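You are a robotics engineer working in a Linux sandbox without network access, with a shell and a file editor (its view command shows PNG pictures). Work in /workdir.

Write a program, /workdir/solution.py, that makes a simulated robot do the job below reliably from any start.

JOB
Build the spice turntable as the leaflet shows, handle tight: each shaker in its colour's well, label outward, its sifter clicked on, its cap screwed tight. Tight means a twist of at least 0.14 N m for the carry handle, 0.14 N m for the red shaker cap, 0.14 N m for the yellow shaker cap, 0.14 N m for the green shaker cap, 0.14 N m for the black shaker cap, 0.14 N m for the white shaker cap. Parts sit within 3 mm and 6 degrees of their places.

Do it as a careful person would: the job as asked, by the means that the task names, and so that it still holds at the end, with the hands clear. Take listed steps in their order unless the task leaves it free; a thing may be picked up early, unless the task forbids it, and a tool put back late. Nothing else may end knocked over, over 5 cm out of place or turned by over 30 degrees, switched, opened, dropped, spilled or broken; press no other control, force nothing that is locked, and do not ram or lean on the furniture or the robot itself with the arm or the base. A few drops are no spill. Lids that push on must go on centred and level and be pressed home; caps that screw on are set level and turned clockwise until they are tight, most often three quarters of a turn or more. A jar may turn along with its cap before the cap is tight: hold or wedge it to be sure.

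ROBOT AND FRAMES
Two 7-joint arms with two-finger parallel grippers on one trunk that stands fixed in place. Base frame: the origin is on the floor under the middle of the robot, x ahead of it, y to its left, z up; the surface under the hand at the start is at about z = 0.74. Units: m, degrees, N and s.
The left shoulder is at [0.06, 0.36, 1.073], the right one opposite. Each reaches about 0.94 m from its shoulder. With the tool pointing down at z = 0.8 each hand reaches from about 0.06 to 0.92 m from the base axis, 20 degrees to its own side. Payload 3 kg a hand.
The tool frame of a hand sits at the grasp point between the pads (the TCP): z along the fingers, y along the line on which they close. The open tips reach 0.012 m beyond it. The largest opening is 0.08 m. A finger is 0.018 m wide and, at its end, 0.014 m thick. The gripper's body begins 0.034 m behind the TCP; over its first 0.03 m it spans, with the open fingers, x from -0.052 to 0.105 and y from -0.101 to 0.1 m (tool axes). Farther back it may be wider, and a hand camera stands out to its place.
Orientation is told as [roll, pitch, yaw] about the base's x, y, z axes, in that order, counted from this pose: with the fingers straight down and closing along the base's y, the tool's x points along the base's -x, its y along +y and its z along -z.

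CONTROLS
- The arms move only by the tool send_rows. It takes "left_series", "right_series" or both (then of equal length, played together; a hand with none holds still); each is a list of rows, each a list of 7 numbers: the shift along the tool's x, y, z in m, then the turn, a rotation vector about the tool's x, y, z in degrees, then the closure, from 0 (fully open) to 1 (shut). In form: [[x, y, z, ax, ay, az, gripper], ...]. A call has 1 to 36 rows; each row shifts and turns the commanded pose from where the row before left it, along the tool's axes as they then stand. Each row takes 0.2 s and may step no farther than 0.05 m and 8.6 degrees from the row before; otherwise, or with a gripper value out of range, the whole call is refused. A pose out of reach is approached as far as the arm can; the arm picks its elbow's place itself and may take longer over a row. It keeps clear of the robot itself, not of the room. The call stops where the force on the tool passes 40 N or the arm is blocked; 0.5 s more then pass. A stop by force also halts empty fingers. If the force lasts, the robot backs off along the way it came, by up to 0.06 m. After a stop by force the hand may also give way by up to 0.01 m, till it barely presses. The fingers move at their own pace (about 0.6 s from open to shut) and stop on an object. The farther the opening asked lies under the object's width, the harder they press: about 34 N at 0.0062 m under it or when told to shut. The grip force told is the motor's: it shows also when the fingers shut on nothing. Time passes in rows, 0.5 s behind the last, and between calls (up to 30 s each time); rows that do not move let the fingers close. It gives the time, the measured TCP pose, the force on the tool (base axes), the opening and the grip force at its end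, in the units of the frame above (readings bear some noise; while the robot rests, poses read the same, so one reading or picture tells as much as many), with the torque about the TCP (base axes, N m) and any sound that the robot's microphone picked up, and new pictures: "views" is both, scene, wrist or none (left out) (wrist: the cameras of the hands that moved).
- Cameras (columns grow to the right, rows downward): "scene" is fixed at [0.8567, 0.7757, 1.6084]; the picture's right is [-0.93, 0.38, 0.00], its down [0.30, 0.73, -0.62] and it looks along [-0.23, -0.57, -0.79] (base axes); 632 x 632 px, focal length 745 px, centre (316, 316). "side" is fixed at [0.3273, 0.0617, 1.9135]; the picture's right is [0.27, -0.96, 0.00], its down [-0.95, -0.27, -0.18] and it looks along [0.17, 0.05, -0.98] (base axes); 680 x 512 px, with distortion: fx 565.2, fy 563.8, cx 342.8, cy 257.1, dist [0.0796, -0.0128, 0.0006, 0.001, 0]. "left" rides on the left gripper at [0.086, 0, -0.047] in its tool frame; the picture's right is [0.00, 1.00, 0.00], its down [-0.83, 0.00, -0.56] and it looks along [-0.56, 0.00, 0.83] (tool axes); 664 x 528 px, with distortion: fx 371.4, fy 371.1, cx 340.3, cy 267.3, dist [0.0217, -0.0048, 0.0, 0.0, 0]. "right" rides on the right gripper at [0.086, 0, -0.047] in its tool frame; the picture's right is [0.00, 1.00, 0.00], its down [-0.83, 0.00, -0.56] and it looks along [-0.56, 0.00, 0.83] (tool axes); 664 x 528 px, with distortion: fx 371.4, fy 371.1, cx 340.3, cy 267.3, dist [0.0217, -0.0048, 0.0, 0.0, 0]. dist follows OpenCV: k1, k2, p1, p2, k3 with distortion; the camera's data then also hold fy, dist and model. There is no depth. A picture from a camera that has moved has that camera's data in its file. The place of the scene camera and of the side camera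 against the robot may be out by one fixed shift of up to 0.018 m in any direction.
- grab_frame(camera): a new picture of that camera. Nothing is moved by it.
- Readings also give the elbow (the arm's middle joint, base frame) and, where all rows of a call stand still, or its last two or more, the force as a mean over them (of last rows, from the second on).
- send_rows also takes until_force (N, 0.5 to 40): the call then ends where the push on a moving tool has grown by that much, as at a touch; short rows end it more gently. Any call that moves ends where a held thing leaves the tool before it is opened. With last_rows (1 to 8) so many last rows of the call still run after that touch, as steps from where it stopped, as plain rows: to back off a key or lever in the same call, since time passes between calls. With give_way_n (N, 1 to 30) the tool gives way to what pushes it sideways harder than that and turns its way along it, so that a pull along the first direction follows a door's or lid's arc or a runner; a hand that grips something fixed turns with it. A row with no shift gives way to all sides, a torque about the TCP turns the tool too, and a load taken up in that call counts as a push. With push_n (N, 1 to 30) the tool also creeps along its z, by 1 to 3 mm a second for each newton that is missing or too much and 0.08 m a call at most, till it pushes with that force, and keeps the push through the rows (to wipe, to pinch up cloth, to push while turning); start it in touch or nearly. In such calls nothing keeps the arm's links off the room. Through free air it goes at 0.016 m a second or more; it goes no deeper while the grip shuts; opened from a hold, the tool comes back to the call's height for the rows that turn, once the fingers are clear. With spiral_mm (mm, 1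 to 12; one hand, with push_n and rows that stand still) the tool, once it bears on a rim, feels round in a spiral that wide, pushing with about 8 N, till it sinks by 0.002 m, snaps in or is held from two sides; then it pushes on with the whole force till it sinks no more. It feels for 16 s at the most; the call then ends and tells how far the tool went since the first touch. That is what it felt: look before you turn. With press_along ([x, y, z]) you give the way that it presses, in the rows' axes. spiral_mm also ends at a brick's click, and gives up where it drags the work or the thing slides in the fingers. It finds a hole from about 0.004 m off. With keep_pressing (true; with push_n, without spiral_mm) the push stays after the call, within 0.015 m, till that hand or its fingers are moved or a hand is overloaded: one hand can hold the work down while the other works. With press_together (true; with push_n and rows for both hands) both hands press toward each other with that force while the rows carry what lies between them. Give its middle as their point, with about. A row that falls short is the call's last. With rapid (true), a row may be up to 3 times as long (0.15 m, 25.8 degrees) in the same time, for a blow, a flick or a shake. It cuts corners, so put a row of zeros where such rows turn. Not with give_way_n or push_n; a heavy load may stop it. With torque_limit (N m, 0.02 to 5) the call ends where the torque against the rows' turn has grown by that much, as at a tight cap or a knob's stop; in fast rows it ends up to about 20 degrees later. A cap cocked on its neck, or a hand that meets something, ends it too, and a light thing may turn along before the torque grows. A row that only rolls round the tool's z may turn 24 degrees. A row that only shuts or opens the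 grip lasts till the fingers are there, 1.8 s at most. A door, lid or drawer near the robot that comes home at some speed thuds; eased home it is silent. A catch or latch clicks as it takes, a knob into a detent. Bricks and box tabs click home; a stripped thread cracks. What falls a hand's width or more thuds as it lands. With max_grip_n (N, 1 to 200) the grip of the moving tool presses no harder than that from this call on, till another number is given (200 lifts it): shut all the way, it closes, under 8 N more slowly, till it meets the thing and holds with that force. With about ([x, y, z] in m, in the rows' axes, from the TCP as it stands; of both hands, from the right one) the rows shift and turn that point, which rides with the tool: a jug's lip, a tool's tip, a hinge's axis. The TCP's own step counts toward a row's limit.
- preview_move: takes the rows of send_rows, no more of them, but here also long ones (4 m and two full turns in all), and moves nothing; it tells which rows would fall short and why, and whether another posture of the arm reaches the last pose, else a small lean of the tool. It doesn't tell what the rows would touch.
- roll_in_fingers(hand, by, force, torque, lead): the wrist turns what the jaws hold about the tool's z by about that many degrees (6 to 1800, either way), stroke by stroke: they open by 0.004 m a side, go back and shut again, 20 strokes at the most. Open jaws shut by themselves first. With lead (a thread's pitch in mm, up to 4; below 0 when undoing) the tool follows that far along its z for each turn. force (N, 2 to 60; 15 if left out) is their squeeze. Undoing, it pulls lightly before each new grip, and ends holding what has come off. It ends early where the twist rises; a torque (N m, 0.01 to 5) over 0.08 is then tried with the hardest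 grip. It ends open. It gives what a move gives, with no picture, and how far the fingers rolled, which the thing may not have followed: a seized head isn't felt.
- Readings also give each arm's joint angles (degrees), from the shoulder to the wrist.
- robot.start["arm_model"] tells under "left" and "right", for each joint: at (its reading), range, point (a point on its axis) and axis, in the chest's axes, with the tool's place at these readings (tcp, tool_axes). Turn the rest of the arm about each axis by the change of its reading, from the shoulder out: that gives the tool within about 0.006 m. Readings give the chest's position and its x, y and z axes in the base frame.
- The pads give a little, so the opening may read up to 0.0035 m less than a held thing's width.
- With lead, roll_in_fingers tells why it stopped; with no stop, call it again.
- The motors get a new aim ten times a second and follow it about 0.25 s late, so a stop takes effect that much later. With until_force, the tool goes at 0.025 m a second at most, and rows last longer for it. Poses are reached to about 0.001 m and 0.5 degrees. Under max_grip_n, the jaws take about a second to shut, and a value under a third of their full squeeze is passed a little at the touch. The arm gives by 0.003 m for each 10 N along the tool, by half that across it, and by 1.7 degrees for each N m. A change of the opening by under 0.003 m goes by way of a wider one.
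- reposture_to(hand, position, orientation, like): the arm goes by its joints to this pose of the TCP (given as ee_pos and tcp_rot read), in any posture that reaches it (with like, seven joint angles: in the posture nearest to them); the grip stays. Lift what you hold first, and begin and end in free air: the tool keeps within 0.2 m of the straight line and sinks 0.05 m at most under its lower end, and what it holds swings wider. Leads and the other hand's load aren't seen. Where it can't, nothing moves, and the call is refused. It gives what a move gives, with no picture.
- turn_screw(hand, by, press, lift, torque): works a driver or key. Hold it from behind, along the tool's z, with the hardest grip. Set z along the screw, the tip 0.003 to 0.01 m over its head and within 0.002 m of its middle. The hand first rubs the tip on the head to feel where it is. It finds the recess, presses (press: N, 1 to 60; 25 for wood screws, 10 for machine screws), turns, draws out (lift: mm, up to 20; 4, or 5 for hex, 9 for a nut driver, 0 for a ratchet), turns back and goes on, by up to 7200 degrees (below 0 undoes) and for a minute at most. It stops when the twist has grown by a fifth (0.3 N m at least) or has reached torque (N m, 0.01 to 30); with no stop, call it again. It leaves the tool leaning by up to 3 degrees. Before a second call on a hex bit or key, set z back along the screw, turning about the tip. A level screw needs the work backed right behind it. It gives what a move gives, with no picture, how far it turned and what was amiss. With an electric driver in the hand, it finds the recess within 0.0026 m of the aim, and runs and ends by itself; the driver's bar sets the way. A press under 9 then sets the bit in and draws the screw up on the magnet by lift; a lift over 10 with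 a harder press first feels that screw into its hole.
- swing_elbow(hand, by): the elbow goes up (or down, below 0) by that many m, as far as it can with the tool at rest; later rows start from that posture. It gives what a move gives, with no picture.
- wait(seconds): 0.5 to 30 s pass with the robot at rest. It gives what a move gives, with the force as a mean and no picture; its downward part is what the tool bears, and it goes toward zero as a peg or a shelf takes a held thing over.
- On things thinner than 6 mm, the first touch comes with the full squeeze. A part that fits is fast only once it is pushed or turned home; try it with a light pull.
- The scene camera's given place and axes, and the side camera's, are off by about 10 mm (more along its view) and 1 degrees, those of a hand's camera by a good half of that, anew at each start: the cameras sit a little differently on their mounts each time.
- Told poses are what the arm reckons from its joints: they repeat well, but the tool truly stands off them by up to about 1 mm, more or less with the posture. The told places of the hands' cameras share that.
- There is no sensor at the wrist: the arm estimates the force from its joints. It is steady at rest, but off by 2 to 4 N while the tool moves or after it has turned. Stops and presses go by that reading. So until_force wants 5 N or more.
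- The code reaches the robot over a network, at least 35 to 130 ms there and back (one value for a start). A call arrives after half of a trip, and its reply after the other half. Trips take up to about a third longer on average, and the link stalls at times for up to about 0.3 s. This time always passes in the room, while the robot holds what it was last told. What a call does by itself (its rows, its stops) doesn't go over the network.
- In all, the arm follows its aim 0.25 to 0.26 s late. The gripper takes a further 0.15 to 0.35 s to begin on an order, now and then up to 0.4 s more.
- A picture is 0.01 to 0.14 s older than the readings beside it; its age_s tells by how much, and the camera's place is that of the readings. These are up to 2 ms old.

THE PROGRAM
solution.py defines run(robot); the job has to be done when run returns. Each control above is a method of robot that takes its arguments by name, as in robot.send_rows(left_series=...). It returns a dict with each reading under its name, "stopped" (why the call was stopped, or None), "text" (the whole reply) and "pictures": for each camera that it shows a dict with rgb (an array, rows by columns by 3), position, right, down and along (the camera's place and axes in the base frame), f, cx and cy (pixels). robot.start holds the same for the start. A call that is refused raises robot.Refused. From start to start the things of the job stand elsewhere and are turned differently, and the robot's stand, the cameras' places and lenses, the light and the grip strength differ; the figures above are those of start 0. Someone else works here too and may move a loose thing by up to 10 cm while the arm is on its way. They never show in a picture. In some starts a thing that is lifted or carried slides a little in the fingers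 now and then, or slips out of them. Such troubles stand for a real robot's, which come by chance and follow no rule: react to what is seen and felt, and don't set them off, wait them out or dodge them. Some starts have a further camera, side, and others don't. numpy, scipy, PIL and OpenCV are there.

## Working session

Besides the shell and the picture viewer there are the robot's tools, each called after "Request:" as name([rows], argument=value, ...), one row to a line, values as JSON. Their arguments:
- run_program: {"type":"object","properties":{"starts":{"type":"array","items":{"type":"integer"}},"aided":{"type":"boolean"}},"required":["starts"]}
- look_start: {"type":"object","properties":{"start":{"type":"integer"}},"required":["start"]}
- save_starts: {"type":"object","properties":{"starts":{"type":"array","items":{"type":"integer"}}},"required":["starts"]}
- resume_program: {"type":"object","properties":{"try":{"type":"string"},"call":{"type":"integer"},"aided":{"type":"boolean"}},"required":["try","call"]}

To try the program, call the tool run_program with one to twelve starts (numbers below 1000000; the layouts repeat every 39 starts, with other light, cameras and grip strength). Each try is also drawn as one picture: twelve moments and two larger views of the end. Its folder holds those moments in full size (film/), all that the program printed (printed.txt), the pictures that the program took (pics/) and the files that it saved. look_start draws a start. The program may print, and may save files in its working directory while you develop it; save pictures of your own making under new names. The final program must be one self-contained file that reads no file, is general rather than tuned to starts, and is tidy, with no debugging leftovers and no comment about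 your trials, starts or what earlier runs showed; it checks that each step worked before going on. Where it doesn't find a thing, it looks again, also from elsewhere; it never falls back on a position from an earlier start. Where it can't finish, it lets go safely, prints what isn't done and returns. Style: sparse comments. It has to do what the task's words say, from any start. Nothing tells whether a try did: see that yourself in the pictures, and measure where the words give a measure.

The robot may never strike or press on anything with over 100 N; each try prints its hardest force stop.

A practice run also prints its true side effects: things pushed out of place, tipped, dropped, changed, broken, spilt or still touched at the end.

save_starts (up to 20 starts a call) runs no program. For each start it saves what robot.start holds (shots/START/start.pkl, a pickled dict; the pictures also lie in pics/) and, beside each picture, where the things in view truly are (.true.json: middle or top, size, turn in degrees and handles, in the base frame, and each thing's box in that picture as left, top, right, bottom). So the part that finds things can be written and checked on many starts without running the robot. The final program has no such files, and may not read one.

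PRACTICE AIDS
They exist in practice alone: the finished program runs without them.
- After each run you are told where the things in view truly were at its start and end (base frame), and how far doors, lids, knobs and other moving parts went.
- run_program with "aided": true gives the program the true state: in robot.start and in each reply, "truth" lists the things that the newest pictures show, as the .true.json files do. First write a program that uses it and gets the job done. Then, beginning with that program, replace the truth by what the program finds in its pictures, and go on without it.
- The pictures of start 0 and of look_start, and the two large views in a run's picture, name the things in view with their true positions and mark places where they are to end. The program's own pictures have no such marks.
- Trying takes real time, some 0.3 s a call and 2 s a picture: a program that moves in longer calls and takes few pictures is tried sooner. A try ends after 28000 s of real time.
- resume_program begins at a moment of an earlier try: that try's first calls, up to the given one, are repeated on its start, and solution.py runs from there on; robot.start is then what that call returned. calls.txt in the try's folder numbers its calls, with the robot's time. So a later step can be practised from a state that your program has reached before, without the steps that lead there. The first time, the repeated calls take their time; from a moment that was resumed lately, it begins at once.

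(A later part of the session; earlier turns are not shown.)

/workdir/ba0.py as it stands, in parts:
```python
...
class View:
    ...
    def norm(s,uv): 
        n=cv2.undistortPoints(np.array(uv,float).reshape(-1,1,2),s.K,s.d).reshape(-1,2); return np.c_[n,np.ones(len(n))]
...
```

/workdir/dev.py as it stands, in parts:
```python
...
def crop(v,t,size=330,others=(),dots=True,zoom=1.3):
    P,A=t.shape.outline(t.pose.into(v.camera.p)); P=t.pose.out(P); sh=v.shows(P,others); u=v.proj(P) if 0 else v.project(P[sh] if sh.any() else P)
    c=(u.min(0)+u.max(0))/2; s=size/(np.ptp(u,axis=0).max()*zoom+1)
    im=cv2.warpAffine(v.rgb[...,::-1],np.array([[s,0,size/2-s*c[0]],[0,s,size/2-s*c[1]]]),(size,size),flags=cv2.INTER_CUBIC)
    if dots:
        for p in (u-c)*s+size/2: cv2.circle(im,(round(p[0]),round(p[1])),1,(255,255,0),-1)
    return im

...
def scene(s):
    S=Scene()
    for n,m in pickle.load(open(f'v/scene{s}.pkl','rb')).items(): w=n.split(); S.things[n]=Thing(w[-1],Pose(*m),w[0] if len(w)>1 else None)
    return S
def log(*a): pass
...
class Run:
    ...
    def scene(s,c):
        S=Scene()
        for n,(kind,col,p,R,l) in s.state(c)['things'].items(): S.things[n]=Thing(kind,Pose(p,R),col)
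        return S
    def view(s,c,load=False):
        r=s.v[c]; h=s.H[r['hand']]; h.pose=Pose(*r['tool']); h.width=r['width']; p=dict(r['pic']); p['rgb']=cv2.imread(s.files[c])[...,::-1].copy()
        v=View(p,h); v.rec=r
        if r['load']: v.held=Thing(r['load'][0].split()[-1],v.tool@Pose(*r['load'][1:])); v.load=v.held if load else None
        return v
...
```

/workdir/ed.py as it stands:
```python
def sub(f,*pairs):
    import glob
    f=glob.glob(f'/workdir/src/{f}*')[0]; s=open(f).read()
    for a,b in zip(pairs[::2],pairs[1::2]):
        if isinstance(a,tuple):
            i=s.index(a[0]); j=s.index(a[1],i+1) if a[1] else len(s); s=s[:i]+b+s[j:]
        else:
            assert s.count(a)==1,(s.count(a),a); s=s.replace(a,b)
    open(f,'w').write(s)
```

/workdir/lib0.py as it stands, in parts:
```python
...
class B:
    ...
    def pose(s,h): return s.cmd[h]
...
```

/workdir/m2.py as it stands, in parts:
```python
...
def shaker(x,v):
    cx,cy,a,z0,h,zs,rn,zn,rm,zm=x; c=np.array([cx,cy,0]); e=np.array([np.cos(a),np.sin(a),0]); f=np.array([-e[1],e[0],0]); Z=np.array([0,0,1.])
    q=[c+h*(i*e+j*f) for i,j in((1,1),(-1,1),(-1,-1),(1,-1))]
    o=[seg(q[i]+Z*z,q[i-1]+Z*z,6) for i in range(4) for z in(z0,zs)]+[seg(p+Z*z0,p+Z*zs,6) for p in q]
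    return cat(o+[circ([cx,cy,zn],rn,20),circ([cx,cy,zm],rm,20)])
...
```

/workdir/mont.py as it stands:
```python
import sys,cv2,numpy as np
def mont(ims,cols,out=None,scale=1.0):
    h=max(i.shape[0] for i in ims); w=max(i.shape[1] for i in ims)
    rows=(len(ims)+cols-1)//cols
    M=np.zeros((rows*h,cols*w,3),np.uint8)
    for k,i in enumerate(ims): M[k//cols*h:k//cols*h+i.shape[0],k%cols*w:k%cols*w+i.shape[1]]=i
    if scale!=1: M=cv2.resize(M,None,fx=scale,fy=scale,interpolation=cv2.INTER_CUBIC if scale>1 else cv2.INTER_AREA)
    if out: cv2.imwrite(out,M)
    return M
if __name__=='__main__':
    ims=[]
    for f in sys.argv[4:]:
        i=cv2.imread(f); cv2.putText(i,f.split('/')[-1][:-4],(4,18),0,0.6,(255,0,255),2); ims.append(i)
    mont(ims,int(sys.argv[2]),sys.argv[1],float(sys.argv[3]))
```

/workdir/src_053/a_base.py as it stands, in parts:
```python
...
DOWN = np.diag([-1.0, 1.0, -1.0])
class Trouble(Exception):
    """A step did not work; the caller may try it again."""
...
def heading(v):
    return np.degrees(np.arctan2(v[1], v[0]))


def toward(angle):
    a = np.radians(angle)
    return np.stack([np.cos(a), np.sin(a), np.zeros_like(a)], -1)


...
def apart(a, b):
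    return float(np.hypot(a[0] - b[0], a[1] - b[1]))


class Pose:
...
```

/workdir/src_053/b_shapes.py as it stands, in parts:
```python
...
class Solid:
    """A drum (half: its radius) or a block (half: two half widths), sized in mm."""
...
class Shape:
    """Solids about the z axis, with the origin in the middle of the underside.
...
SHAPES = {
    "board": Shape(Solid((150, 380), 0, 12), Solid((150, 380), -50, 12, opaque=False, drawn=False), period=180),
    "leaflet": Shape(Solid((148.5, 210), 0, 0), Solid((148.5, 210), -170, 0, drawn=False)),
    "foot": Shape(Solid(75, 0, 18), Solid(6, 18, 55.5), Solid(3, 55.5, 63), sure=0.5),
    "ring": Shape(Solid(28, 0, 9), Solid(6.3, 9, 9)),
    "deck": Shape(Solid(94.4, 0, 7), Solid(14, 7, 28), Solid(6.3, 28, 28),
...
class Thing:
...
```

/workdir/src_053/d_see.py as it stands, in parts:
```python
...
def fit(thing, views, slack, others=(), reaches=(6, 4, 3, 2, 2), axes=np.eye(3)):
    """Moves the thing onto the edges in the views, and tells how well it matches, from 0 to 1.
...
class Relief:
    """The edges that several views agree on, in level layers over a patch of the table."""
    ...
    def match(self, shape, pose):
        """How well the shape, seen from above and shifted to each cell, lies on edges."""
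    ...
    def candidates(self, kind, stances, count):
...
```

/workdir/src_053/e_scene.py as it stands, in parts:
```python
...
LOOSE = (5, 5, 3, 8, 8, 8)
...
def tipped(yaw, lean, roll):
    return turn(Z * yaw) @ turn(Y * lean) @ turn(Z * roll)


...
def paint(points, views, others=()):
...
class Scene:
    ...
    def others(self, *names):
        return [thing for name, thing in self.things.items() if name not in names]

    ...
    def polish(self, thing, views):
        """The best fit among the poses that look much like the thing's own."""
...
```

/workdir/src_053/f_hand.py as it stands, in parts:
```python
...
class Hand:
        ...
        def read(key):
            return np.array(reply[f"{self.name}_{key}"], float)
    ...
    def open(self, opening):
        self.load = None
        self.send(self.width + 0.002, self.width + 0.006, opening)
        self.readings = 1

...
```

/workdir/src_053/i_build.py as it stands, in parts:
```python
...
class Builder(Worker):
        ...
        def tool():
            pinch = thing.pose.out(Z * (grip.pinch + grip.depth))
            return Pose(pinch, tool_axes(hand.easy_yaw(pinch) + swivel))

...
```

```bash
cd /workdir && cat dev.py; cat src/d_see.py; sed -n '/^379/,/^407/p' runs/056_start80/log.txt | cut -c1-200; grep "^440\|^45[0-7]" runs/056_start80/log.txt | cut -c1-200; python3 - <<'E'
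from dev import *
R=Run('056_start80'); print([c for c in sorted(R.v) if 370<c<460], R.states)
E
```

```text
import glob,pickle,time,sys,json,os
exec(''.join(open(f).read() for f in sorted(glob.glob('/workdir/src/[a-y]_*.py'))))
from mont import mont
np.set_printoptions(suppress=True,precision=4,linewidth=200)
class FH:
    def __init__(s,n): s.name=n; s.mount=Pose(); s.width=.08; s.cast=np.zeros(3); s.load=None
CAM=Pose(LENS,np.array([[0,1,0],[-.827,0,-.562],[-.562,0,.827]]).T)
def mkview(p,h,width=None):
    A=Rotation.from_matrix(np.array([p['right'],p['down'],p['along']]).T).as_matrix()
    h.pose=Pose(p['position'],A)@CAM.inverse(); h.width=width or p.get('width',.08); return View(p,h)
NAMES={'turntable foot':'foot','bearing ring':'ring','turntable deck':'deck','chili shaker':'red shaker','mustard shaker':'yellow shaker','dill shaker':'green shaker','pepper shaker':'black shaker','garlic shaker':'white shaker','carry handle':'handle'}
def nm(n): return NAMES.get(n,n.replace('shaker cap','cap'))
STARTS=(0,2,3,5,8,11,12,18)
def load(s,recal=False):
    S,T=pickle.load(open(f'runs/013_start{s}/survey.pkl','rb')); H={n:FH(n) for n in('left','right')}
    V=[mkview(p,H[p['hand']]) for p in S if p['hand'] in H]; f=f'v/cal{s}.pkl'
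    if recal or not os.path.exists(f):
        t=time.time(); n=calibrate(list(H.values()),V,Thing('foot',Pose(at(T['turntable foot']['centre'],.752)))); pickle.dump([(h.mount.p,h.mount.R) for h in H.values()],open(f,'wb'))
        print(s,n,round(time.time()-t,1),[(np.round(h.mount.p*1000,1),np.round(Rotation.from_matrix(h.mount.R).as_rotvec(degrees=True),2)) for h in H.values()])
    for h,m in zip(H.values(),pickle.load(open(f,'rb'))): h.mount=Pose(*m)
    for h in H.values(): h.cast=paint(at(T['turntable foot']['centre'],.77)+toward(np.arange(0,360,10.))*.045,[v for v in V if v.hand is h])*(1,1,0)
    return V,{nm(n):t for n,t in T.items()},H
def crop(v,t,size=330,others=(),dots=True,zoom=1.3):
    P,A=t.shape.outline(t.pose.into(v.camera.p)); P=t.pose.out(P); sh=v.shows(P,others); u=v.proj(P) if 0 else v.project(P[sh] if sh.any() else P)
    c=(u.min(0)+u.max(0))/2; s=size/(np.ptp(u,axis=0).max()*zoom+1)
    im=cv2.warpAffine(v.rgb[...,::-1],np.array([[s,0,size/2-s*c[0]],[0,s,size/2-s*c[1]]]),(size,size),flags=cv2.INTER_CUBIC)
    if dots:
        for p in (u-c)*s+size/2: cv2.circle(im,(round(p[0]),round(p[1])),1,(255,255,0),-1)
    return im

DBG=[]
def scene(s):
    S=Scene()
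    for n,m in pickle.load(open(f'v/scene{s}.pkl','rb')).items(): w=n.split(); S.things[n]=Thing(w[-1],Pose(*m),w[0] if len(w)>1 else None)
    return S
def log(*a): pass
def mm(v): return '[' + ' '.join('%.1f' % (x * 1000) for x in v) + ']'
class Run:
    def __init__(s,name):
        s.d=glob.glob(f'/workdir/runs/{name}')[0]; s.v={}
        with open(s.d+'/views.pkl','rb') as f:
            try:
                while 1: r=pickle.load(f); s.v[r['call']]=r
            except EOFError: pass
        fs=sorted((f for f in glob.glob(s.d+'/pics/*.png') if f.endswith(('left.png','right.png'))),key=lambda f:int(os.path.basename(f).split('_')[0])); s.files=dict(zip(sorted(s.v),fs[-len(s.v):]))
        s.states=sorted(int(f.split('_')[-1][:-4]) for f in glob.glob(s.d+'/state_*')); s.H={n:FH(n) for n in('left','right')}
        if s.states:
            for h,(p,R,c) in zip(s.H.values(),s.state(s.states[0])['hands']): h.mount=Pose(p,R); h.cast=c
    def state(s,c): return pickle.load(open(s.d+'/state_%d.pkl'%max([k for k in s.states if k<=c] or s.states[:1]),'rb'))
    def scene(s,c):
        S=Scene()
        for n,(kind,col,p,R,l) in s.state(c)['things'].items(): S.things[n]=Thing(kind,Pose(p,R),col)
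        return S
    def view(s,c,load=False):
        r=s.v[c]; h=s.H[r['hand']]; h.pose=Pose(*r['tool']); h.width=r['width']; p=dict(r['pic']); p['rgb']=cv2.imread(s.files[c])[...,::-1].copy()
        v=View(p,h); v.rec=r
        if r['load']: v.held=Thing(r['load'][0].split()[-1],v.tool@Pose(*r['load'][1:])); v.load=v.held if load else None
        return v
class FR: start={'chest position':[0,0,1.073],'text':''}
for n in ('left','right'): FR.start.update({n+'_tcp_rot':[0,0,0],n+'_ee_pos':[.5,.3 if n=='left' else -.3,1],n+'_wrist_force':[0,0,0],n+'_torque':[0,0,0],n+'_gripper_width':.08,n+'_joint angles':[0]*7})
HANDS=[Hand(FR,n) for n in ('left','right')]
View.rgb=property(lambda v:(v.tone/128-25).clip(0,255).astype(np.uint8))
# ---------------------------------------------------------------- seeing

class View:
    """A picture of a hand camera, freed of distortion."""

    def __init__(self, picture, hand):
        self.focal = np.array([picture["f"], picture.get("fy", picture["f"])])
        self.centre = np.array([picture["cx"], picture["cy"]])
        self.K = np.vstack([np.c_[np.diag(self.focal), self.centre], Z])
        rgb = cv2.undistort(picture["rgb"], self.K, np.array(picture.get("dist", [0] * 5), float))
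        self.grey = cv2.cvtColor(rgb, cv2.COLOR_RGB2GRAY)
        self.tone = cv2.GaussianBlur((rgb.astype(np.uint16) + 25) * 128, (7, 7), 0.7)
        axes = np.array([picture["right"], picture["down"], picture["along"]]).T
        self.told = Pose(picture["position"], Rotation.from_matrix(axes).as_matrix())
        self.hand, self.tool, self.fingers = hand, hand.pose, fingers(round(hand.width, 3))
        self.load = hand.load and Thing(hand.load.kind, hand.pose @ hand.hold)

    @property
    def camera(self):
        return self.told @ self.hand.mount

    @property
    def finger_row(self):
        return int(self.project(self.tool.out(np.array([[0.012, 0, 0.015]])))[0, 1])

    def project(self, points):
        local = self.camera.into(points)
        return local[..., :2] / np.maximum(local[..., 2:], 1e-3) * self.focal + self.centre

    def rays(self, pixels):
        return np.c_[(pixels - self.centre) / self.focal, np.ones(len(pixels))]

    def meet(self, rays, height):
        rays = rays @ self.camera.R.T
        return self.camera.p + rays * (height - self.camera.p[2]) / rays[:, 2:]

    def shows(self, points, others=()):
        pixels, eye = self.project(points), self.camera.p
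        shown = ((pixels > 8) & (pixels < np.subtract(self.grey.shape[::-1], 9))).all(1)
        if shown.any():
            shown &= ~self.fingers.hides(self.tool.into(points), self.tool.into(eye))
            for other in filter(None, (self.load, *others)):
                shown &= ~other.hides(points, eye)
        return shown

    def sample(self, pixels):
        return cv2.remap(self.tone, pixels.astype(np.float32), None, cv2.INTER_CUBIC,
                         borderMode=cv2.BORDER_REPLICATE).astype(np.float32)

    def edges_near(self, points, along, reach):
        """For each point, the plane through the eye and the edge found beside it, and that edge's strength."""
        pixels = self.project(points)
        run = unit(self.project(points + 1e-4 * along) - pixels)
        across = run[:, ::-1] * (1, -1)
        steps = np.arange(-np.ceil(reach) - 1.5, np.ceil(reach) + 1.6, 0.5)
        line = pixels[:, None] + across[:, None] * steps[:, None]
        strips = np.array([self.sample(line + k * run[:, None]) for k in (-1.5, 0, 1.5)])
        strips /= strips.mean((0, 2), keepdims=True)
        tone = strips.mean(0)
        rise = np.linalg.norm(tone[:, 4:] - tone[:, :-4], axis=2)
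        askew = np.linalg.norm(strips[2] - strips[0], axis=2)[:, 3:-3] / 1.5
        before, rise, after, steps = rise[:, :-2], rise[:, 1:-1], rise[:, 2:], steps[3:-3]
        clean = np.maximum(rise - askew, 0) * ((rise > before) & (rise >= after))
        best = (np.sqrt(clean) * np.exp(-(steps / reach) ** 2)).argmax(1)
        pick = np.arange(len(best)), best
        offset = steps[best] + 0.25 * ((after - before) / np.maximum(2 * rise - before - after, 1e-3))[pick]
        rays = self.rays(pixels + across * offset[:, None])
        planes = np.cross(rays, np.c_[run, np.zeros(len(best))]) @ self.camera.R.T
        depth = self.camera.into(points)[:, 2:]
        return planes * self.focal[0] / depth, clean[pick] ** 2 / (clean[pick] ** 2 + 0.06 ** 2)


def fit(thing, views, slack, others=(), reaches=(6, 4, 3, 2, 2), axes=np.eye(3)):
    """Moves the thing onto the edges in the views, and tells how well it matches, from 0 to 1.

    slack: how far it is expected to shift (mm) and turn (degrees) along and about the axes.
    """
    stiffness = np.diag(1 / np.r_[np.divide(slack[:3], 1000), np.radians(slack[3:])] ** 2)
    moved = np.zeros(6)
    rim = thing.pose.out(thing.shape.outline(thing.pose.into(Z * 100))[0])
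    views = [view for view in views if view.shows(rim).mean() > 0.2]
    for reach in reaches:
        rows, misses, strengths, count = [], [], [], 0
        for view in views:
            points, along = thing.shape.outline(thing.pose.into(view.camera.p))
            points, along = thing.pose.out(points), along @ thing.pose.R.T
            shown, count = view.shows(points, others), count + len(points)
            if shown.any():
                points = points[shown]
                zoom = max(1.0, 0.2 / np.linalg.norm(thing.middle - view.camera.p))
                planes, strength = view.edges_near(points, along[shown], reach * zoom)
                rows.append(np.c_[planes @ axes, np.cross(points - thing.middle, planes) @ axes] / zoom)
                misses.append(((points - view.camera.p) * planes).sum(1) / zoom)
                strengths.append(strength)
        if sum(map(len, rows)) < 15:
            thing.match = 0.0
            return thing
        rows, misses, strengths = np.vstack(rows), np.concatenate(misses), np.concatenate(strengths)
        weighted = rows.T * strengths / (1 + (3 * misses / reach) ** 2)
        step = -np.linalg.solve(weighted @ rows + stiffness, weighted @ misses + stiffness @ moved)
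        moved += step
        thing.pose = Pose(thing.middle + axes @ step[:3], turn(np.degrees(axes @ step[3:]))) \
            @ thing.pose.shifted(-thing.middle)
    thing.match, thing.in_sight = float(np.mean(strengths * np.exp(-(misses / 1.3) ** 2))), len(misses) / count
    return thing


def refit(thing, views, slack, others=(), guesses=()):
    """The thing as the views show it, near its own pose or one of the other guesses."""
    def trial(guess):
        return fit(Thing(thing.kind, guess, thing.colour), views, slack, others)

    seen = trial(thing.pose)
    if seen.certainty < 1.05:
        guesses = [*guesses, *(thing.pose.shifted(toward(60.0 * way) * 0.0035) for way in range(6))]
        best = max(map(trial, guesses), key=attrgetter("match"))
        return best if best.match > seen.match + 0.03 else seen
    return seen


def sight_of_load(view, kind, hold, enough):
    """Where the view shows a held part in the tool's frame, and how well it matches there.

    If it does not match well enough where it is expected, it is sought where it may have slid to.
    """
    def trial(guess, slack):
        seen = fit(Thing(kind, view.tool @ guess), [view], np.multiply((1, 1, 1, 0.1, 1.5, 1.5), slack),
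                   axes=view.tool.R, reaches=(4, 3, 2, 2))
        return view.tool.inverse() @ seen.pose, seen.match

    view.load = None
    sight = trial(hold, 0.3)
    if sight[1] >= enough and np.linalg.norm(sight[0].p - hold.p) < 0.0015:
        return sight
    return max((trial(Pose((x / 1000, 0, z / 1000), turn(Y * pitch)) @ hold, 1.5)
                for x, z, pitch in product((0, -3, 3), (0, -3, 3, 6, 9), (0, -6, 6))), key=itemgetter(1))


def calibrate(hands, views, foot):
    """Finds how each camera truly sits on its hand, from points seen in several views."""
    sift, matcher, marks, pairs = cv2.SIFT_create(1500, contrastThreshold=0.02), cv2.BFMatcher(), [], []
    top = foot.pose.out(Z * 0.018)
    for view in views:
        spots, codes = sift.detectAndCompute(view.grey[:view.finger_row - 25], None)
        if len(spots) > 10:
            marks.append((view, view.rays(np.array([spot.pt for spot in spots]) - 0.25), codes))
    for (a, rays_a, codes_a), (b, rays_b, codes_b) in combinations(marks, 2):
        same = np.array([(best.queryIdx, best.trainIdx) for best, second in matcher.knnMatch(codes_a, codes_b, 2)
                         if best.distance < 0.7 * second.distance])
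        if len(same) > 8 and np.linalg.norm(a.told.p - b.told.p) > 0.03:
            rolled = np.linalg.norm(a.tool.p - b.tool.p) < 0.005
            same = same[::len(same) // (400 if rolled else 30) + 1]
            rays_a, rays_b = rays_a[same[:, 0]], rays_b[same[:, 1]]
            on_foot = np.linalg.norm(a.meet(rays_a, top[2]) - top, axis=1) < 0.065
            pairs.append((a, b, rays_a, rays_b, on_foot))

    def misses(offsets, height=None):
        height = height or top[2] + offsets[-1] * 0.01
        for hand, offset in zip(hands, offsets[:-1].reshape(-1, 6)):
            hand.mount = Pose(offset[:3] * 0.01, turn(offset[3:]))
        found = [offsets]
        for a, b, rays_a, rays_b, on_foot in pairs:
            between = a.camera.inverse() @ b.camera
            essential = np.cross(between.p, between.R.T).T
            lines_a, lines_b = rays_b @ essential.T, rays_a @ essential
            scale = np.sqrt((lines_a[:, :2] ** 2 + lines_b[:, :2] ** 2).sum(1))
            found.append((a.focal[0] * (rays_a * lines_a).sum(1) / scale)[~on_foot])
            found.append(700 * (a.meet(rays_a, height) - b.meet(rays_b, height))[on_foot, :2].ravel())
        return np.concatenate(found)

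    offsets = np.zeros(6 * len(hands) + 1)
    for pixels in (6.0, 1.5):
        offsets = least_squares(misses, offsets, loss="cauchy", f_scale=pixels, xtol=1e-3).x
    height = min((TABLE + 0.018, BOARD + 0.018), key=lambda z: abs(top[2] + offsets[-1] * 0.01 - z))
    log("foot top", top[2] + offsets[-1] * 0.01, offsets.round(2))  #D
    offsets = least_squares(misses, offsets, loss="cauchy", f_scale=0.7, xtol=1e-3, args=(height,)).x
    return int((np.abs(misses(offsets, height)) < 1).sum())


class Relief:
    """The edges that several views agree on, in level layers over a patch of the table."""

    CELL, RISE = 0.002, 0.004

    def __init__(self, views, low, high):
        self.views, self.low, self.layers = views, np.array(low), {}
        self.size = tuple(int(n) for n in np.subtract(high, low) / self.CELL)
        x, y = (self.low[i] + self.CELL * np.arange(self.size[i], dtype=np.float32) for i in (0, 1))
        self.weights = []
        for view in views:
            eye = view.camera.p
            slant = np.hypot(x - eye[0], y[:, None] - eye[1]) / (eye[2] - TABLE)
            self.weights.append(np.clip(2.2 - 1.7 * slant, 0, 1).astype(np.float16))

    def layer(self, level):
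        """Edge directions as complex numbers with doubled angles."""
        if level not in self.layers:
            total, count = np.zeros(self.size[::-1], np.complex64), 0.3
            for view, weight in zip(self.views, self.weights):
                tone, weight = np.log(view.tone[:view.finger_row], dtype=np.float32), weight.astype(np.float32)
                corner = at(self.low, TABLE + level * self.RISE) - view.camera.p
                warp = view.K @ view.camera.R.T @ np.c_[X * self.CELL, Y * self.CELL, corner]
                flat = cv2.warpPerspective(tone, warp, self.size, borderValue=(np.nan,) * 3,
                                           flags=cv2.WARP_INVERSE_MAP | cv2.INTER_LINEAR)
                dx, dy = cv2.Sobel(flat, -1, 1, 0), cv2.Sobel(flat, -1, 0, 1)
                xx, yy, xy = (cv2.transform(both, np.ones((1, 3))) for both in (dx * dx, dy * dy, dx * dy))
                grain = (xx - yy + 2j * xy) * (weight / (xx + yy + 0.6))
                seen = np.isfinite(xx + yy)
                total, count = total + np.where(seen, grain, 0), count + seen * weight
            self.layers[level] = total / count
        return self.layers[level]

    def match(self, shape, pose):
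        """How well the shape, seen from above and shifted to each cell, lies on edges."""
        points, along = shape.outline(pose.into(Z * 100))
        points, along = pose.out(points), along @ pose.R.T
        cells = np.round((points - Z * TABLE) / (self.CELL, self.CELL, self.RISE)).astype(int)
        skip = len(cells) // 70 + 1
        total = np.zeros(self.size[::-1], np.float32)
        for (i, j, level), run in zip(cells[::skip], along[::skip]):
            into, out_of = (tuple(slice(max(k, 0), min(k, 0) or None) for k in shift) for shift in ((-j, -i), (j, i)))
            total[into] -= (self.layer(level)[out_of] * np.complex64(complex(run[0], -run[1]) ** 2)).real
        return total / len(cells[::skip])

    def candidates(self, kind, stances, count):
        best, which = np.zeros(self.size[::-1], np.float32), np.zeros(self.size[::-1], int)
        for index, pose in enumerate(stances):
            score = self.match(SHAPES[kind], pose)
            which[score > best] = index
            best = np.maximum(best, score)
        peaks = np.argwhere((best == cv2.dilate(best, np.ones((9, 9)))) & (best > 0.1))
        for j, i in sorted(peaks, key=lambda peak: -best[tuple(peak)])[:count]:
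            yield Thing(kind, stances[which[j, i]].shifted(at(self.low + np.multiply((i, j), self.CELL), 0)))


379 414    stop left stopped in row 9 (left hand): the held thing left the tool; the commanded pose is now the measured one [-157.5 39.8 -21.3] [  0.1  -0.5 -16.7] [ 1.1 -0.6 -2.5]
379 414 TROUBLE the red shaker slipped
392 425 review ['red shaker', 'white sifter']
392 425 refound white sifter [ 0.581 -0.216  0.753] tilt 33 match 0.74
392 425 refound red shaker [ 0.285 -0.09   0.762] tilt 88 match 0.46 err [13.7 -2.8 0.7] tilt 90 dyaw -39
394 425 pick red shaker left tool [ 0.299 -0.093  0.763] swivel 95 lean [10. 44.  0.] open 0.06
397 432   confirm red shaker [-0.9 -1.3 0.0] 0.35 1
400 434   confirm red shaker [-0.0 -0.2 -0.2] 0.46 1
400 434   confirm red shaker [-0.2 0.2 -0.2] 0.46 2
400 434   seen False red shaker [ 0.284 -0.091  0.761] tilt 89 match 0.46 err [12.5 -4.1 0.3] tilt 90 dyaw -40
403 440   shut 0.0418 [0.6 0.9 0.9]
406 441   hold red shaker [-0.1 -0.4 0.1] [-0.2 0.2 0.3] [-0.  -0.   0.2] 0.76 0.8 true-seen ('[9.0 0.5 9.2]', 90) 
407 441 set down red shaker [ 0.351 -0.209  0.796] swivel -42 lean [-22.  38.   0.]
440 482 review ['red shaker']
440 482 refound red shaker [ 0.351 -0.149  0.793] tilt 0 match 0.42 err [0.7 0.3 12.4] tilt 180 dyaw 91
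440 482 TROUBLE the red shaker was not where it should be
440 482   untwist left [ 23. -51. -50. 150. -39.  73.  19.]
450 512   confirm red shaker [0.1 -0.5 0.1] 0.35 2
450 512 label red shaker [0.01 0.11 0.01 0.  ]
451 512 pick red shaker left tool [ 0.351 -0.149  0.808] swivel -15 lean [-0. -0.  0.] open 0.058
454 514   confirm red shaker [-0.1 -0.6 0.0] 0.36 1
457 515   confirm red shaker [-0.2 -0.1 0.0] 0.46 1
457 515   confirm red shaker [0.1 0.1 0.1] 0.41 2
457 515   seen False red shaker [ 0.35  -0.15   0.794] tilt 0 match 0.41 err [-0.5 -0.8 12.7] tilt 180 dyaw -179
[372, 376, 383, 386, 389, 392, 397, 400, 404, 406, 415, 427, 434, 437, 440, 447, 450, 454, 457] [180, 244, 281, 306]
```

```bash
cd /workdir && cat > t21.py <<'E'
from dev import *
R=Run('056_start80'); S=R.scene(392); del S.things['red shaker']
cs=[383,386,389,392,397,400]; V=[R.view(c) for c in cs]
rel=Relief(V[:4],(.08,-.3),(.5,.12)); ims=[]
for k in islice(candidates(rel,'shaker',False),40):
    if apart(k.middle,np.array([.275,-.09,0]))<.05:
        print('cand',k.middle,round(k.pose.tilt),round(heading(k.pose.axis))); fit(k,V[:4],LOOSE); print(' fit',k.middle,round(k.pose.tilt),round(heading(k.pose.axis)),k.match)
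        k=S.polish(k,V[:4]); print(' pol',k.middle,round(k.pose.tilt),round(heading(k.pose.axis)),k.match); k0=k
        k=S.polish(k,V[:4]); print(' pol2',k.middle,round(k.pose.tilt),round(heading(k.pose.axis)),k.match)
        k=S.polish(k0,V[4:]); print(' polnear',k.middle,round(k.pose.tilt),round(heading(k.pose.axis)),k.match); break
print(R.v[400]['truth']['red shaker'])
cv2.imwrite('v/o.png',np.vstack([np.hstack([crop(v,q,250) for v in V]) for q in (k0,k)]))
E
python3 t21.py
```

```text
cand [ 0.286 -0.092  0.761] 90 -10
 fit [ 0.2846 -0.0908  0.7605] 89 -12 0.381928573943266
 pol [ 0.2846 -0.09    0.7614] 89 -13 0.454905469042046
 pol2 [ 0.2719 -0.086   0.7625] 91 167 0.5373735812238912
 polnear [ 0.2705 -0.0873  0.7607] 89 166 0.47077791842093153
{'name': 'chili shaker', 'centre': [0.271, -0.087, 0.761], 'size': [0.042, 0.042, 0.082], 'yaw': 114.0, 'tilt': 90, 'foot_top_z': [0.74, 0.782]}
```

View /workdir/v/o.png

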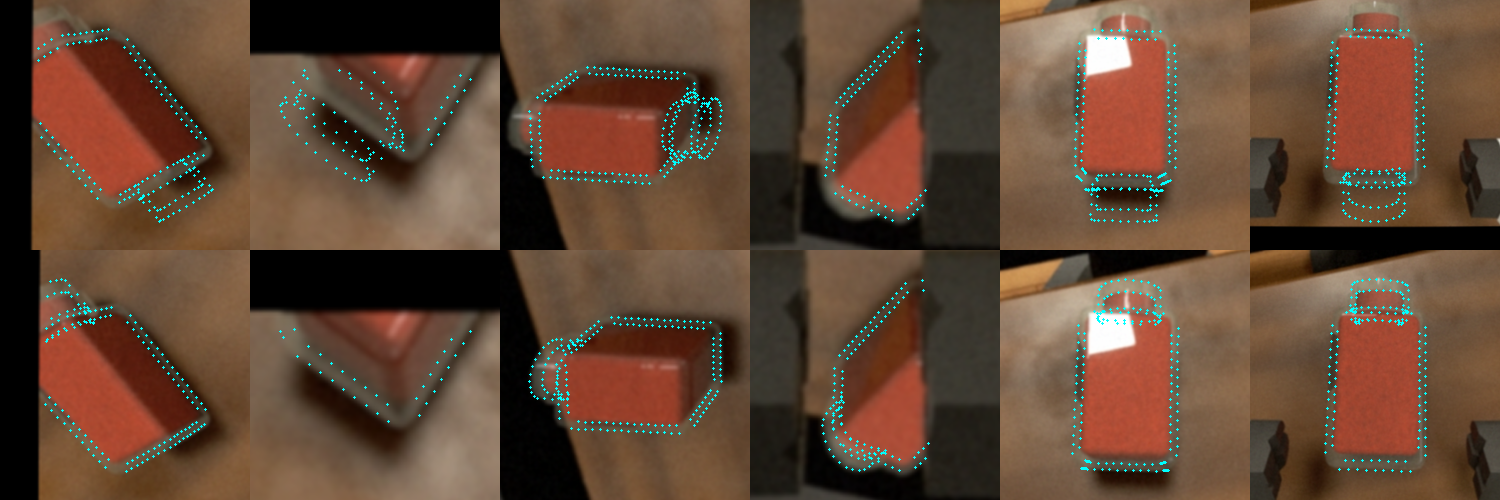

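```bash
cd /workdir && cat > t22.py <<'E'
from dev import *
SHAPES['neck']=Shape(Solid(14.5, 69, 82, opaque=False), Solid(17.3, 69, 69), Solid(12, 63, 77.5), Solid((18.5, 18.5), 3, 63, 4, drawn=False))
SHAPES['neck2']=Shape(Solid(12, 63, 77.5), Solid((21, 21), 0, 66, 4.5, drawn=False))
FLIP=Pose(Z*.066,DOWN)
for d in sorted(glob.glob('runs/04[456]_*')+glob.glob('runs/05[26]_*')):
    L=open(d+'/log.txt').read().split('\n'); R=None
    for l in L:
        m=re.match(r'(\d+) \d+ +seen \w+ (\w+ shaker) \[(.*?)\] tilt (\d+) match ([\d.]+) err \[(.*?)\]',l)
        if not m or int(m[4])<60: continue
        R=R or Run(d[5:]); c=int(m[1]); cs=[x for x in sorted(R.v) if c-5<=x<=c]; V=[R.view(x) for x in cs]; S=R.scene(c)
        t=R.v[c]['truth'][m[2]]; mid=np.array(t['centre']); O=[o for o in S.others(m[2]) if apart(o.middle,mid)>.03]
        y=V[-1].tool.R[:,1]; best=[]
        for s in (90,-90):
            Rr=tipped(heading(y)+s,90,0); k=fit(Thing('shaker',Pose(mid-Rr[:,2]*.041,Rr)),V,(1,1,1,3,3,3),O); best.append(k)
        k=max(best,key=lambda k:k.match)
        out=[]
        for kind in ('shaker','neck','neck2'):
            out.append([round(fit(Thing(kind,p),V,(.5,.5,.3,.2,.2,.2),O,(2,2)).match,2) for p in (k.pose,k.pose@FLIP)])
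        pts=lambda p,z:p.out(toward(np.arange(0,360,40.))*.005+Z*z)
        body=paint(pts(k.pose,.033),V[:1],O); dd=[round(float(np.linalg.norm((paint(pts(p,.074),V[:1],O)-body)*(1,1,.5))),2) for p in (k.pose,k.pose@FLIP)]
        print(d[5:],c,m[2][:3],len(V),out,dd,'E' if np.linalg.norm(np.array(m[6].split(),float))>6 else '',flush=True)
E
timeout 550 python3 t22.py
```

```text
044_start12 365 yel 2 [[0.62, 0.53], [0.5, 0.18], [0.51, 0.19]] [0.57, 0.51] 
044_start12 443 red 2 [[0.51, 0.52], [0.37, 0.19], [0.36, 0.11]] [0.36, 0.6] 
044_start15 218 red 2 [[0.61, 0.5], [0.52, 0.17], [0.53, 0.19]] [0.27, 0.46] 
044_start16 305 whi 2 [[0.55, 0.48], [0.39, 0.17], [0.61, 0.21]] [0.14, 0.57] 
044_start17 308 yel 2 [[0.5, 0.55], [0.23, 0.22], [0.21, 0.15]] [0.47, 0.23] 
044_start19 193 yel 2 [[0.67, 0.61], [0.58, 0.19], [0.74, 0.0]] [0.75, 0.1] 
044_start8 222 red 2 [[0.54, 0.49], [0.48, 0.2], [0.49, 0.0]] [0.24, 0.6] 
044_start8 244 red 2 [[0.64, 0.6], [0.53, 0.13], [0.62, 0.0]] [0.6, 0.06] 
045_start23 325 yel 2 [[0.64, 0.54], [0.47, 0.15], [0.55, 0.09]] [0.49, 0.61] 
045_start27 276 gre 2 [[0.5, 0.51], [0.33, 0.19], [0.36, 0.0]] [0.28, 0.03] 
045_start27 422 whi 2 [[0.54, 0.52], [0.39, 0.13], [0.31, 0.03]] [0.13, 0.31] 
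045_start28 215 bla 2 [[0.5, 0.43], [0.46, 0.14], [0.55, 0.0]] [0.06, 0.26] 
045_start28 237 bla 2 [[0.61, 0.56], [0.48, 0.12], [0.64, 0.0]] [0.08, 0.02] 
046_start25 310 yel 2 [[0.6, 0.52], [0.48, 0.16], [0.48, 0.09]] [0.39, 0.75] 
046_start26 337 yel 2 [[0.29, 0.24], [0.37, 0.16], [0.43, 0.02]] [0.57, 0.86] 
046_start60 262 red 2 [[0.58, 0.48], [0.55, 0.13], [0.78, 0.0]] [0.48, 0.16] 
046_start60 359 gre 2 [[0.57, 0.44], [0.52, 0.12], [0.51, 0.07]] [0.2, 0.42] 
046_start60 628 yel 2 [[0.55, 0.44], [0.47, 0.09], [0.56, 0.03]] [0.5, 0.31] 
046_start62 360 yel 2 [[0.58, 0.56], [0.29, 0.14], [0.35, 0.02]] [0.51, 0.5] 
046_start66 394 gre 2 [[0.65, 0.56], [0.59, 0.17], [0.72, 0.0]] [0.29, 0.05] 
046_start66 510 whi 2 [[0.62, 0.54], [0.43, 0.15], [0.55, 0.07]] [0.12, 0.44] 
046_start67 208 bla 2 [[0.48, 0.44], [0.43, 0.18], [0.45, 0.0]] [0.09, 0.12] 
046_start67 238 bla 2 [[0.47, 0.42], [0.41, 0.17], [0.31, 0.0]] [0.08, 0.14] 
046_start67 263 bla 2 [[0.6, 0.51], [0.58, 0.1], [0.61, 0.0]] [0.1, 0.02] 
052_start81 264 red 2 [[0.55, 0.52], [0.41, 0.13], [0.48, 0.0]] [0.1, 0.05] 
052_start83 289 gre 2 [[0.58, 0.45], [0.53, 0.14], [0.58, 0.1]] [0.21, 0.33] 
052_start83 393 bla 2 [[0.55, 0.43], [0.53, 0.15], [0.55, 0.11]] [0.08, 0.13] 
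052_start84 204 yel 2 [[0.62, 0.49], [0.53, 0.16], [0.49, 0.04]] [0.5, 0.52] 
056_start80 340 red 2 [[0.62, 0.61], [0.42, 0.16], [0.52, 0.0]] [0.41, 0.07] 
056_start80 400 red 2 [[0.47, 0.37], [0.38, 0.11], [0.84, 0.12]] [0.38, 0.5] E
056_start86 538 red 2 [[0.55, 0.5], [0.47, 0.19], [0.61, 0.0]] [0.16, 0.43] 
056_start86 561 red 2 [[0.63, 0.57], [0.51, 0.08], [0.61, 0.0]] [0.61, 0.19] 
056_start90 416 yel 2 [[0.59, 0.49], [0.48, 0.18], [0.56, 0.19]] [0.47, 0.72] 
056_start90 499 red 2 [[0.57, 0.45], [0.51, 0.12], [0.57, 0.06]] [0.27, 0.38] 
056_start92 325 yel 2 [[0.6, 0.53], [0.46, 0.22], [0.51, 0.2]] [0.53, 0.67] 
056_start93 338 red 2 [[0.63, 0.51], [0.56, 0.17], [0.54, 0.09]] [0.3, 0.43] 
056_start94 321 whi 2 [[0.59, 0.52], [0.47, 0.17], [0.61, 0.18]] [0.09, 0.63] 
```

```bash
cd /workdir && python3 - <<'E'
from ed import sub
sub('b_', '''    "rim": Shape(''', '''    "neck": Shape(Solid(14.5, 69, 82, opaque=False), Solid(17.3, 69, 69), Solid(12, 63, 77.5),
                  Solid((18.5, 18.5), 3, 63, 4, drawn=False)),
    "rim": Shape(''')
sub('e_', 'np.linspace(-0.014, 0.014, 5)', 'np.linspace(-0.016, 0.016, 5)',
 '''def turn_to_colours(deck, views):''', '''def turn_to_neck(shaker, views, others):
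    """Turns a fallen shaker's frame end for end if its neck shows at the other end, and tells whether it did."""
    poses = shaker.pose, shaker.pose @ Pose(Z * 0.066, DOWN)
    here, there = (fit(Thing("neck", pose), views, (0.4,) * 6, others, (2, 2)).match for pose in poses)
    shaker.pose = poses[there > here + 0.05]
    return shaker.pose is poses[1]


def turn_to_colours(deck, views):''')
sub('h_', '''        thing.inverted = thing.kind in ("cap", "sifter")''', '''        if thing.kind == "shaker" and thing.pose.tilt > 60 and turn_to_neck(thing, views, self.scene.others(thing.name)):
            thing.labelled = False
            raise Trouble(f"the {thing.name} lies the other way round")
        thing.inverted = thing.kind in ("cap", "sifter")''')
sub('i_', '''        trouble = None
        for _ in range(8):''', '''        trouble = None
        for _ in range(12):''')
E
awk '$1>=975 && $1<=1085' runs/056_start79/log.txt | cut -c1-170; echo; awk '$1>=945 && $1<=1000' runs/056_start90/log.txt | cut -c1-170
```

```text
975 1123 pick handle left tool [ 0.514 -0.016  0.852] swivel -6 lean [ 0. -0.  0.] open 0.048
978 1125   confirm handle [0.4 0.1 -0.0] 0.75 1
981 1126   confirm handle [-0.0 0.2 -0.0] 0.76 1
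981 1126   confirm handle [0.0 -0.2 -0.1] 0.76 2
981 1126   seen False handle [ 0.514 -0.016  0.808] tilt 0 match 0.76
984 1131   shut 0.0308 [-0.5  0.1 -0.2]
992 1140   hold handle [-0.1 -0.1 0.0] [1.0 0.4 0.1] [0.  0.7 0. ] 0.85 0.65 true-seen None 
992 1140   base deck [-0.4 0.9 0.0] -0.5 0.69 2
992 1140   true deck [0.691 0.071 0.793] tilt 0 match 0.86 err [-0.4 0.1 -0.4] tilt 0 dyaw 1
993 1141   above [0.5 0.2 8.6]
995 1143    press 2.5 [ 0.6 -0.6  5.9] False
996 1143   down 8.6 [0.4 0.5 8.6]
1003 1148   hold handle [-1.0 -0.4 -0.1] [1.0 0.6 0.2] [-0.   0.7  0. ] 0.85 0.66 true-seen None 
1003 1148   base deck [0.1 -0.1 0.0] -0.2 0.75 2
1003 1148   true deck [0.691 0.071 0.793] tilt 0 match 0.86 err [-0.3 -0.0 -0.4] tilt 0 dyaw 0
1004 1149   above [-0.4 -0.2 8.3]
1006 1151    press 2.5 [-2.6  0.1  4.2] False
1007 1152   down 8.2 [-0.1 -0.4 8.2]
1009 1154   above [0.0 0.4 8.1]
1011 1156    press 2.4 [-0.9  1.1  4.4] False
1012 1157   down 8.0 [0.2 0.3 8.0]
1014 1159   above [-0.0 -0.0 8.2]
1016 1161    press 2.5 [ 0.3 -0.6  5.3] False
1017 1162   down 8.2 [-0.4 -0.5 8.2]
1019 1163   above [0.1 -0.3 8.0]
1021 1165    press 2.5 [-1.1  0.2  1.7] False
1022 1166   down 8.0 [0.2 -0.0 8.0]
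1024 1168   above [-0.7 -0.5 8.1]
1026 1170    press 2.5 [-1.3 -0.6  4.5] False
1027 1171   down 8.1 [-0.7 -0.5 8.1]
1029 1173   above [-0.1 0.7 7.8]
1031 1175    press 2.5 [-2.3 -0.5  3.7] False
1032 1176   down 5.4 [-0.2 0.0 5.4]
1034 1178   above [0.6 0.5 8.1]
1036 1180    press 2.5 [-0.2  0.   4.7] False
1037 1180   down 5.6 [0.6 0.5 5.6]
1038 1181 TROUBLE the handle did not go on
1040 1182   hold handle [-1.0 -0.6 -0.2] [1.7 1.2 4.0] [-0.3  1.5  1.9] 0.85 0.87 true-seen None SLID
1041 1182 set down handle [ 0.449 -0.009  0.845] swivel 0 lean [-2.  0.  0.]
1046 1195    press 2.4 [0.7 0.6 4.8] False
1047 1196   landed [0.6 0.5 -0.0]
1050 1199 pick handle left tool [ 0.45 -0.01  0.84] swivel -1 lean [0. 0. 0.] open 0.048
1053 1200   confirm handle [0.5 1.8 -0.0] 0.79 1
1056 1202   confirm handle [0.1 -0.0 -0.0] 0.81 1
1056 1202   confirm handle [-0.0 -0.0 -0.0] 0.8 2
1056 1202   seen False handle [ 0.45  -0.008  0.796] tilt 0 match 0.80
1059 1207   shut 0.0308 [ 1.4 -0.3 -1.5]
1067 1215   hold handle [-0.1 -0.3 0.3] [-0.6 0.1 -0.6] [0. 0. 0.] 0.83 0.82 true-seen None 
1067 1215   base deck [-0.0 -0.1 0.1] 0.0 0.74 2
1067 1215   true deck [0.691 0.071 0.793] tilt 0 match 0.86 err [-0.3 -0.1 -0.4] tilt 0 dyaw 0
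1068 1216   above [0.1 -0.2 7.8]
1070 1219    press 2.5 [-2.6 -3.3  4.6] False
1071 1219   down 1.8 [-0.3 -0.9 1.8]
1074 1232   pull [-1.4  2.2 -3.6] 0.0
1077 1235   stroke to -135 turned 265 twist 0.00 True 
1078 1235   follow [-0.3 -0.1 0.9] handle [0.69  0.071 0.867] tilt 0 match 0.86
1083 1254   stroke to -135 turned 536 twist 0.00 True 
1084 1254   follow [-0.5 0.1 0.9] handle [0.69  0.071 0.866] tilt 0 match 0.84

946 1105    stop right  [-2.3 -1.6 1.2] [-0.2  0.4 -0.2] [0.1 0.  0.1]
947 1105 pick white cap left tool [ 0.641 -0.1    0.767] swivel -7 lean [0. 0. 0.] open 0.058
950 1109   confirm white cap [-0.0 -0.9 -0.0] 0.91 1
953 1112   confirm white cap [0.1 0.3 -0.0] 0.92 1
953 1112   confirm white cap [-0.0 -0.2 -0.1] 0.91 2
953 1112   seen False white cap [ 0.641 -0.1    0.762] tilt 0 match 0.91
956 1117   shut 0.0414 [2.4 0.5 0.5]
964 1125   hold white cap [-0.1 0.5 0.1] [-0.3 -0.5 -0.5] [ 0.   0.5 -0. ] 0.77 0.79 true-seen None 
964 1125   base deck [-3.9 -0.2 0.0] -0.3 0.17 2
964 1125 TROUBLE the deck is not where it was
966 1129   hold white cap [0.3 0.5 0.5] [-0.2 -0.5 -0.3] [-0.   0.5  0. ] 0.77 0.85 true-seen None 
967 1129 set down white cap [ 0.601 -0.139  0.767] swivel -2 lean [-0.  0.  0.]
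972 1142    press 2.5 [-0.1  1.8  2.6] False
973 1143   landed [-0.4 0.4 -0.0]
975 1145   let go [0.0 0.6 5.4] 0.87 None 
985 1155   base deck [-0.1 -0.0 0.0] -10.9 0.57 3
985 1155   true deck [0.675 0.145 0.793] tilt 0 match 0.82 err [1.2 0.4 -0.4] tilt 0 dyaw 1
986 1155 pick white cap left tool [ 0.601 -0.14   0.767] swivel -2 lean [0. 0. 0.] open 0.058
989 1166   confirm white cap [0.6 0.8 -0.0] 0.91 1
992 1167   confirm white cap [-0.3 0.3 -0.0] 0.91 1
992 1167   confirm white cap [0.2 -0.2 -0.1] 0.87 2
992 1167   seen False white cap [ 0.601 -0.139  0.762] tilt 0 match 0.87
995 1172   shut 0.0414 [1.9 0.2 1.1]
```

```bash
cd /workdir && awk '$1>=895 && $1<=946' runs/056_start90/log.txt | cut -c1-170; python3 margins.py 056 2>&1 | tail -25 | cut -c1-200
```

```text
898 1048   let go [0.9 0.5 3.1] 0.9 ('[-0.4 -0.3 -1.4]', 0) 
898 1048   stroke to -110 turned 515 twist 0.00 True ([0.716, 0.195, 0.865], -80.0, 0, 148.0, 79.0)
899 1048   follow [0.8 -0.3 -1.3] yellow cap [0.716 0.195 0.863] tilt 0 match 0.91 err [0.3 -0.3 -1.5] tilt 0 dyaw 0
905 1057   let go [0.4 1.3 3.5] 0.86 ('[0.0 -0.9 -0.3]', 0) 
906 1058   stroke to -80 turned 551 twist 0.26 True ([0.718, 0.194, 0.864], -113.0, 0, 145.0, 75.0)
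907 1058   follow [2.3 -1.4 -1.2] yellow cap [0.718 0.193 0.864] tilt 0 match 0.87 err [0.5 -0.9 -0.5] tilt 0 dyaw -0
913 1066   let go [0.2 2.2 4.3] 0.61 ('[-3.0 0.8 0.8]', 0) 
914 1068   stroke to -82 turned 586 twist 0.40 True ([0.72, 0.187, 0.864], -127.0, 0, 131.0, 60.0)
915 1068   follow [3.2 -5.2 -0.8] yellow cap [0.722 0.188 0.864] tilt 0 match 0.73 err [1.7 1.0 0.0] tilt 0 dyaw -0
916 1069 checkpoint
916 1069   untwist left [ -31.   50.   57.   93.  -46.   63. -102.]
918 1073    now [  13.   25.    2.   89.   -1.   66. -127.]
922 1076 pick white cap right tool [ 0.803 -0.275  0.764] swivel 36 lean [22. -1.  0.] open 0.058
925 1080   confirm white cap [-0.0 -0.1 0.0] 0.99 1
928 1081   confirm white cap [0.1 0.1 0.1] 0.95 1
928 1081   confirm white cap [-0.1 -0.2 0.1] 0.96 2
928 1081   seen False white cap [ 0.803 -0.273  0.758] tilt 22 match 0.96
931 1086   shut 0.0412 [3.5 2.5 0.4]
934 1088   hold white cap [-0.3 0.1 -0.4] [-0.2 0.2 -0.3] [-0.  -0.1 -0. ] 0.91 0.91 true-seen None 
935 1088 set down white cap [ 0.641 -0.1    0.768] swivel 4 lean [-1. -0.  0.]
940 1098    press 2.6 [-1.8  0.   3.8] False
941 1099   landed [-0.1 -0.2 1.0]
943 1101   let go [0.3 -0.2 6.2] 0.88 None 
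946 1105    stop right  [-2.3 -1.6 1.2] [-0.2  0.4 -0.2] [0.1 0.  0.1]
follow -dz cap 161 med 0.6 | -0.70(056:86@1111) -0.30(056:86@1104) -0.10(056:86@1282)
follow -dz deck 10 med -1.2 | -1.70(056:92@153) -1.50(056:80@272) -1.40(056:87@176)
follow -dz handle 80 med -1.2 | -1.70(056:87@901) -1.70(056:90@1130) -1.70(056:92@1044)
follow -dz ring 10 med -1.1 | -1.30(056:89@154) -1.20(056:79@207) -1.20(056:92@125)
follow -dz shaker 46 med -0.4 | -2.10(056:86@497) -1.20(056:93@330) -1.00(056:90@489)
follow -dz sifter 45 med -0.0 | -0.60(056:90@595) -0.50(056:87@362) -0.50(056:90@647)
found board 10 med 0.58 | 0.50(056:86@224) 0.51(056:80@180) 0.51(056:93@186)
found cap 50 med 0.76 | 0.63(056:80@180) 0.63(056:86@224) 0.64(056:86@224)
found deck 10 med 0.73 | 0.66(056:91@110) 0.67(056:80@180) 0.67(056:86@224)
found foot 10 med 0.62 | 0.59(056:86@224) 0.61(056:80@180) 0.61(056:92@94)
found handle 10 med 0.7 | 0.55(056:86@224) 0.64(056:93@186) 0.68(056:91@110)
found leaflet 10 med 0.86 | 0.61(056:86@224) 0.80(056:80@180) 0.81(056:93@186)
found ring 10 med 0.84 | 0.75(056:94@144) 0.81(056:90@193) 0.82(056:91@110)
found shaker 50 med 0.51 | 0.45(056:80@180) 0.45(056:86@224) 0.45(056:92@94)
found sifter 50 med 0.74 | 0.62(056:86@224) 0.63(056:89@94) 0.63(056:94@144)
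hold cap 76 med 0.96 | 0.72(056:89@743) 0.77(056:87@678) 0.78(056:92@822)
hold deck 10 med 1.01 | 0.99(056:90@301) 1.00(056:86@371) 1.00(056:89@175)
hold handle 13 med 0.97 | 0.76(056:79@992) 0.78(056:79@1003) 0.91(056:86@1337)
hold ring 10 med 0.98 | 0.93(056:87@141) 0.93(056:89@147) 0.93(056:93@234)
hold shaker 76 med 0.97 | 0.22(056:86@654) 0.35(056:86@402) 0.77(056:93@444)
hold sifter 69 med 0.99 | 0.77(056:87@456) 0.77(056:91@431) 0.79(056:89@476)
inspect cap 45 med 0.75 | 0.63(056:90@1147) 0.65(056:90@1147) 0.66(056:94@1036)
inspect handle 9 med 0.65 | 0.59(056:90@1147) 0.59(056:94@1036) 0.63(056:91@940)
inspect -dz cap 45 med 0.2 | -0.30(056:90@1147) -0.20(056:87@911) -0.20(056:89@940)
inspect -dz handle 9 med 0.1 | -0.70(056:89@940) -0.40(056:94@1036) -0.30(056:90@1147)
```

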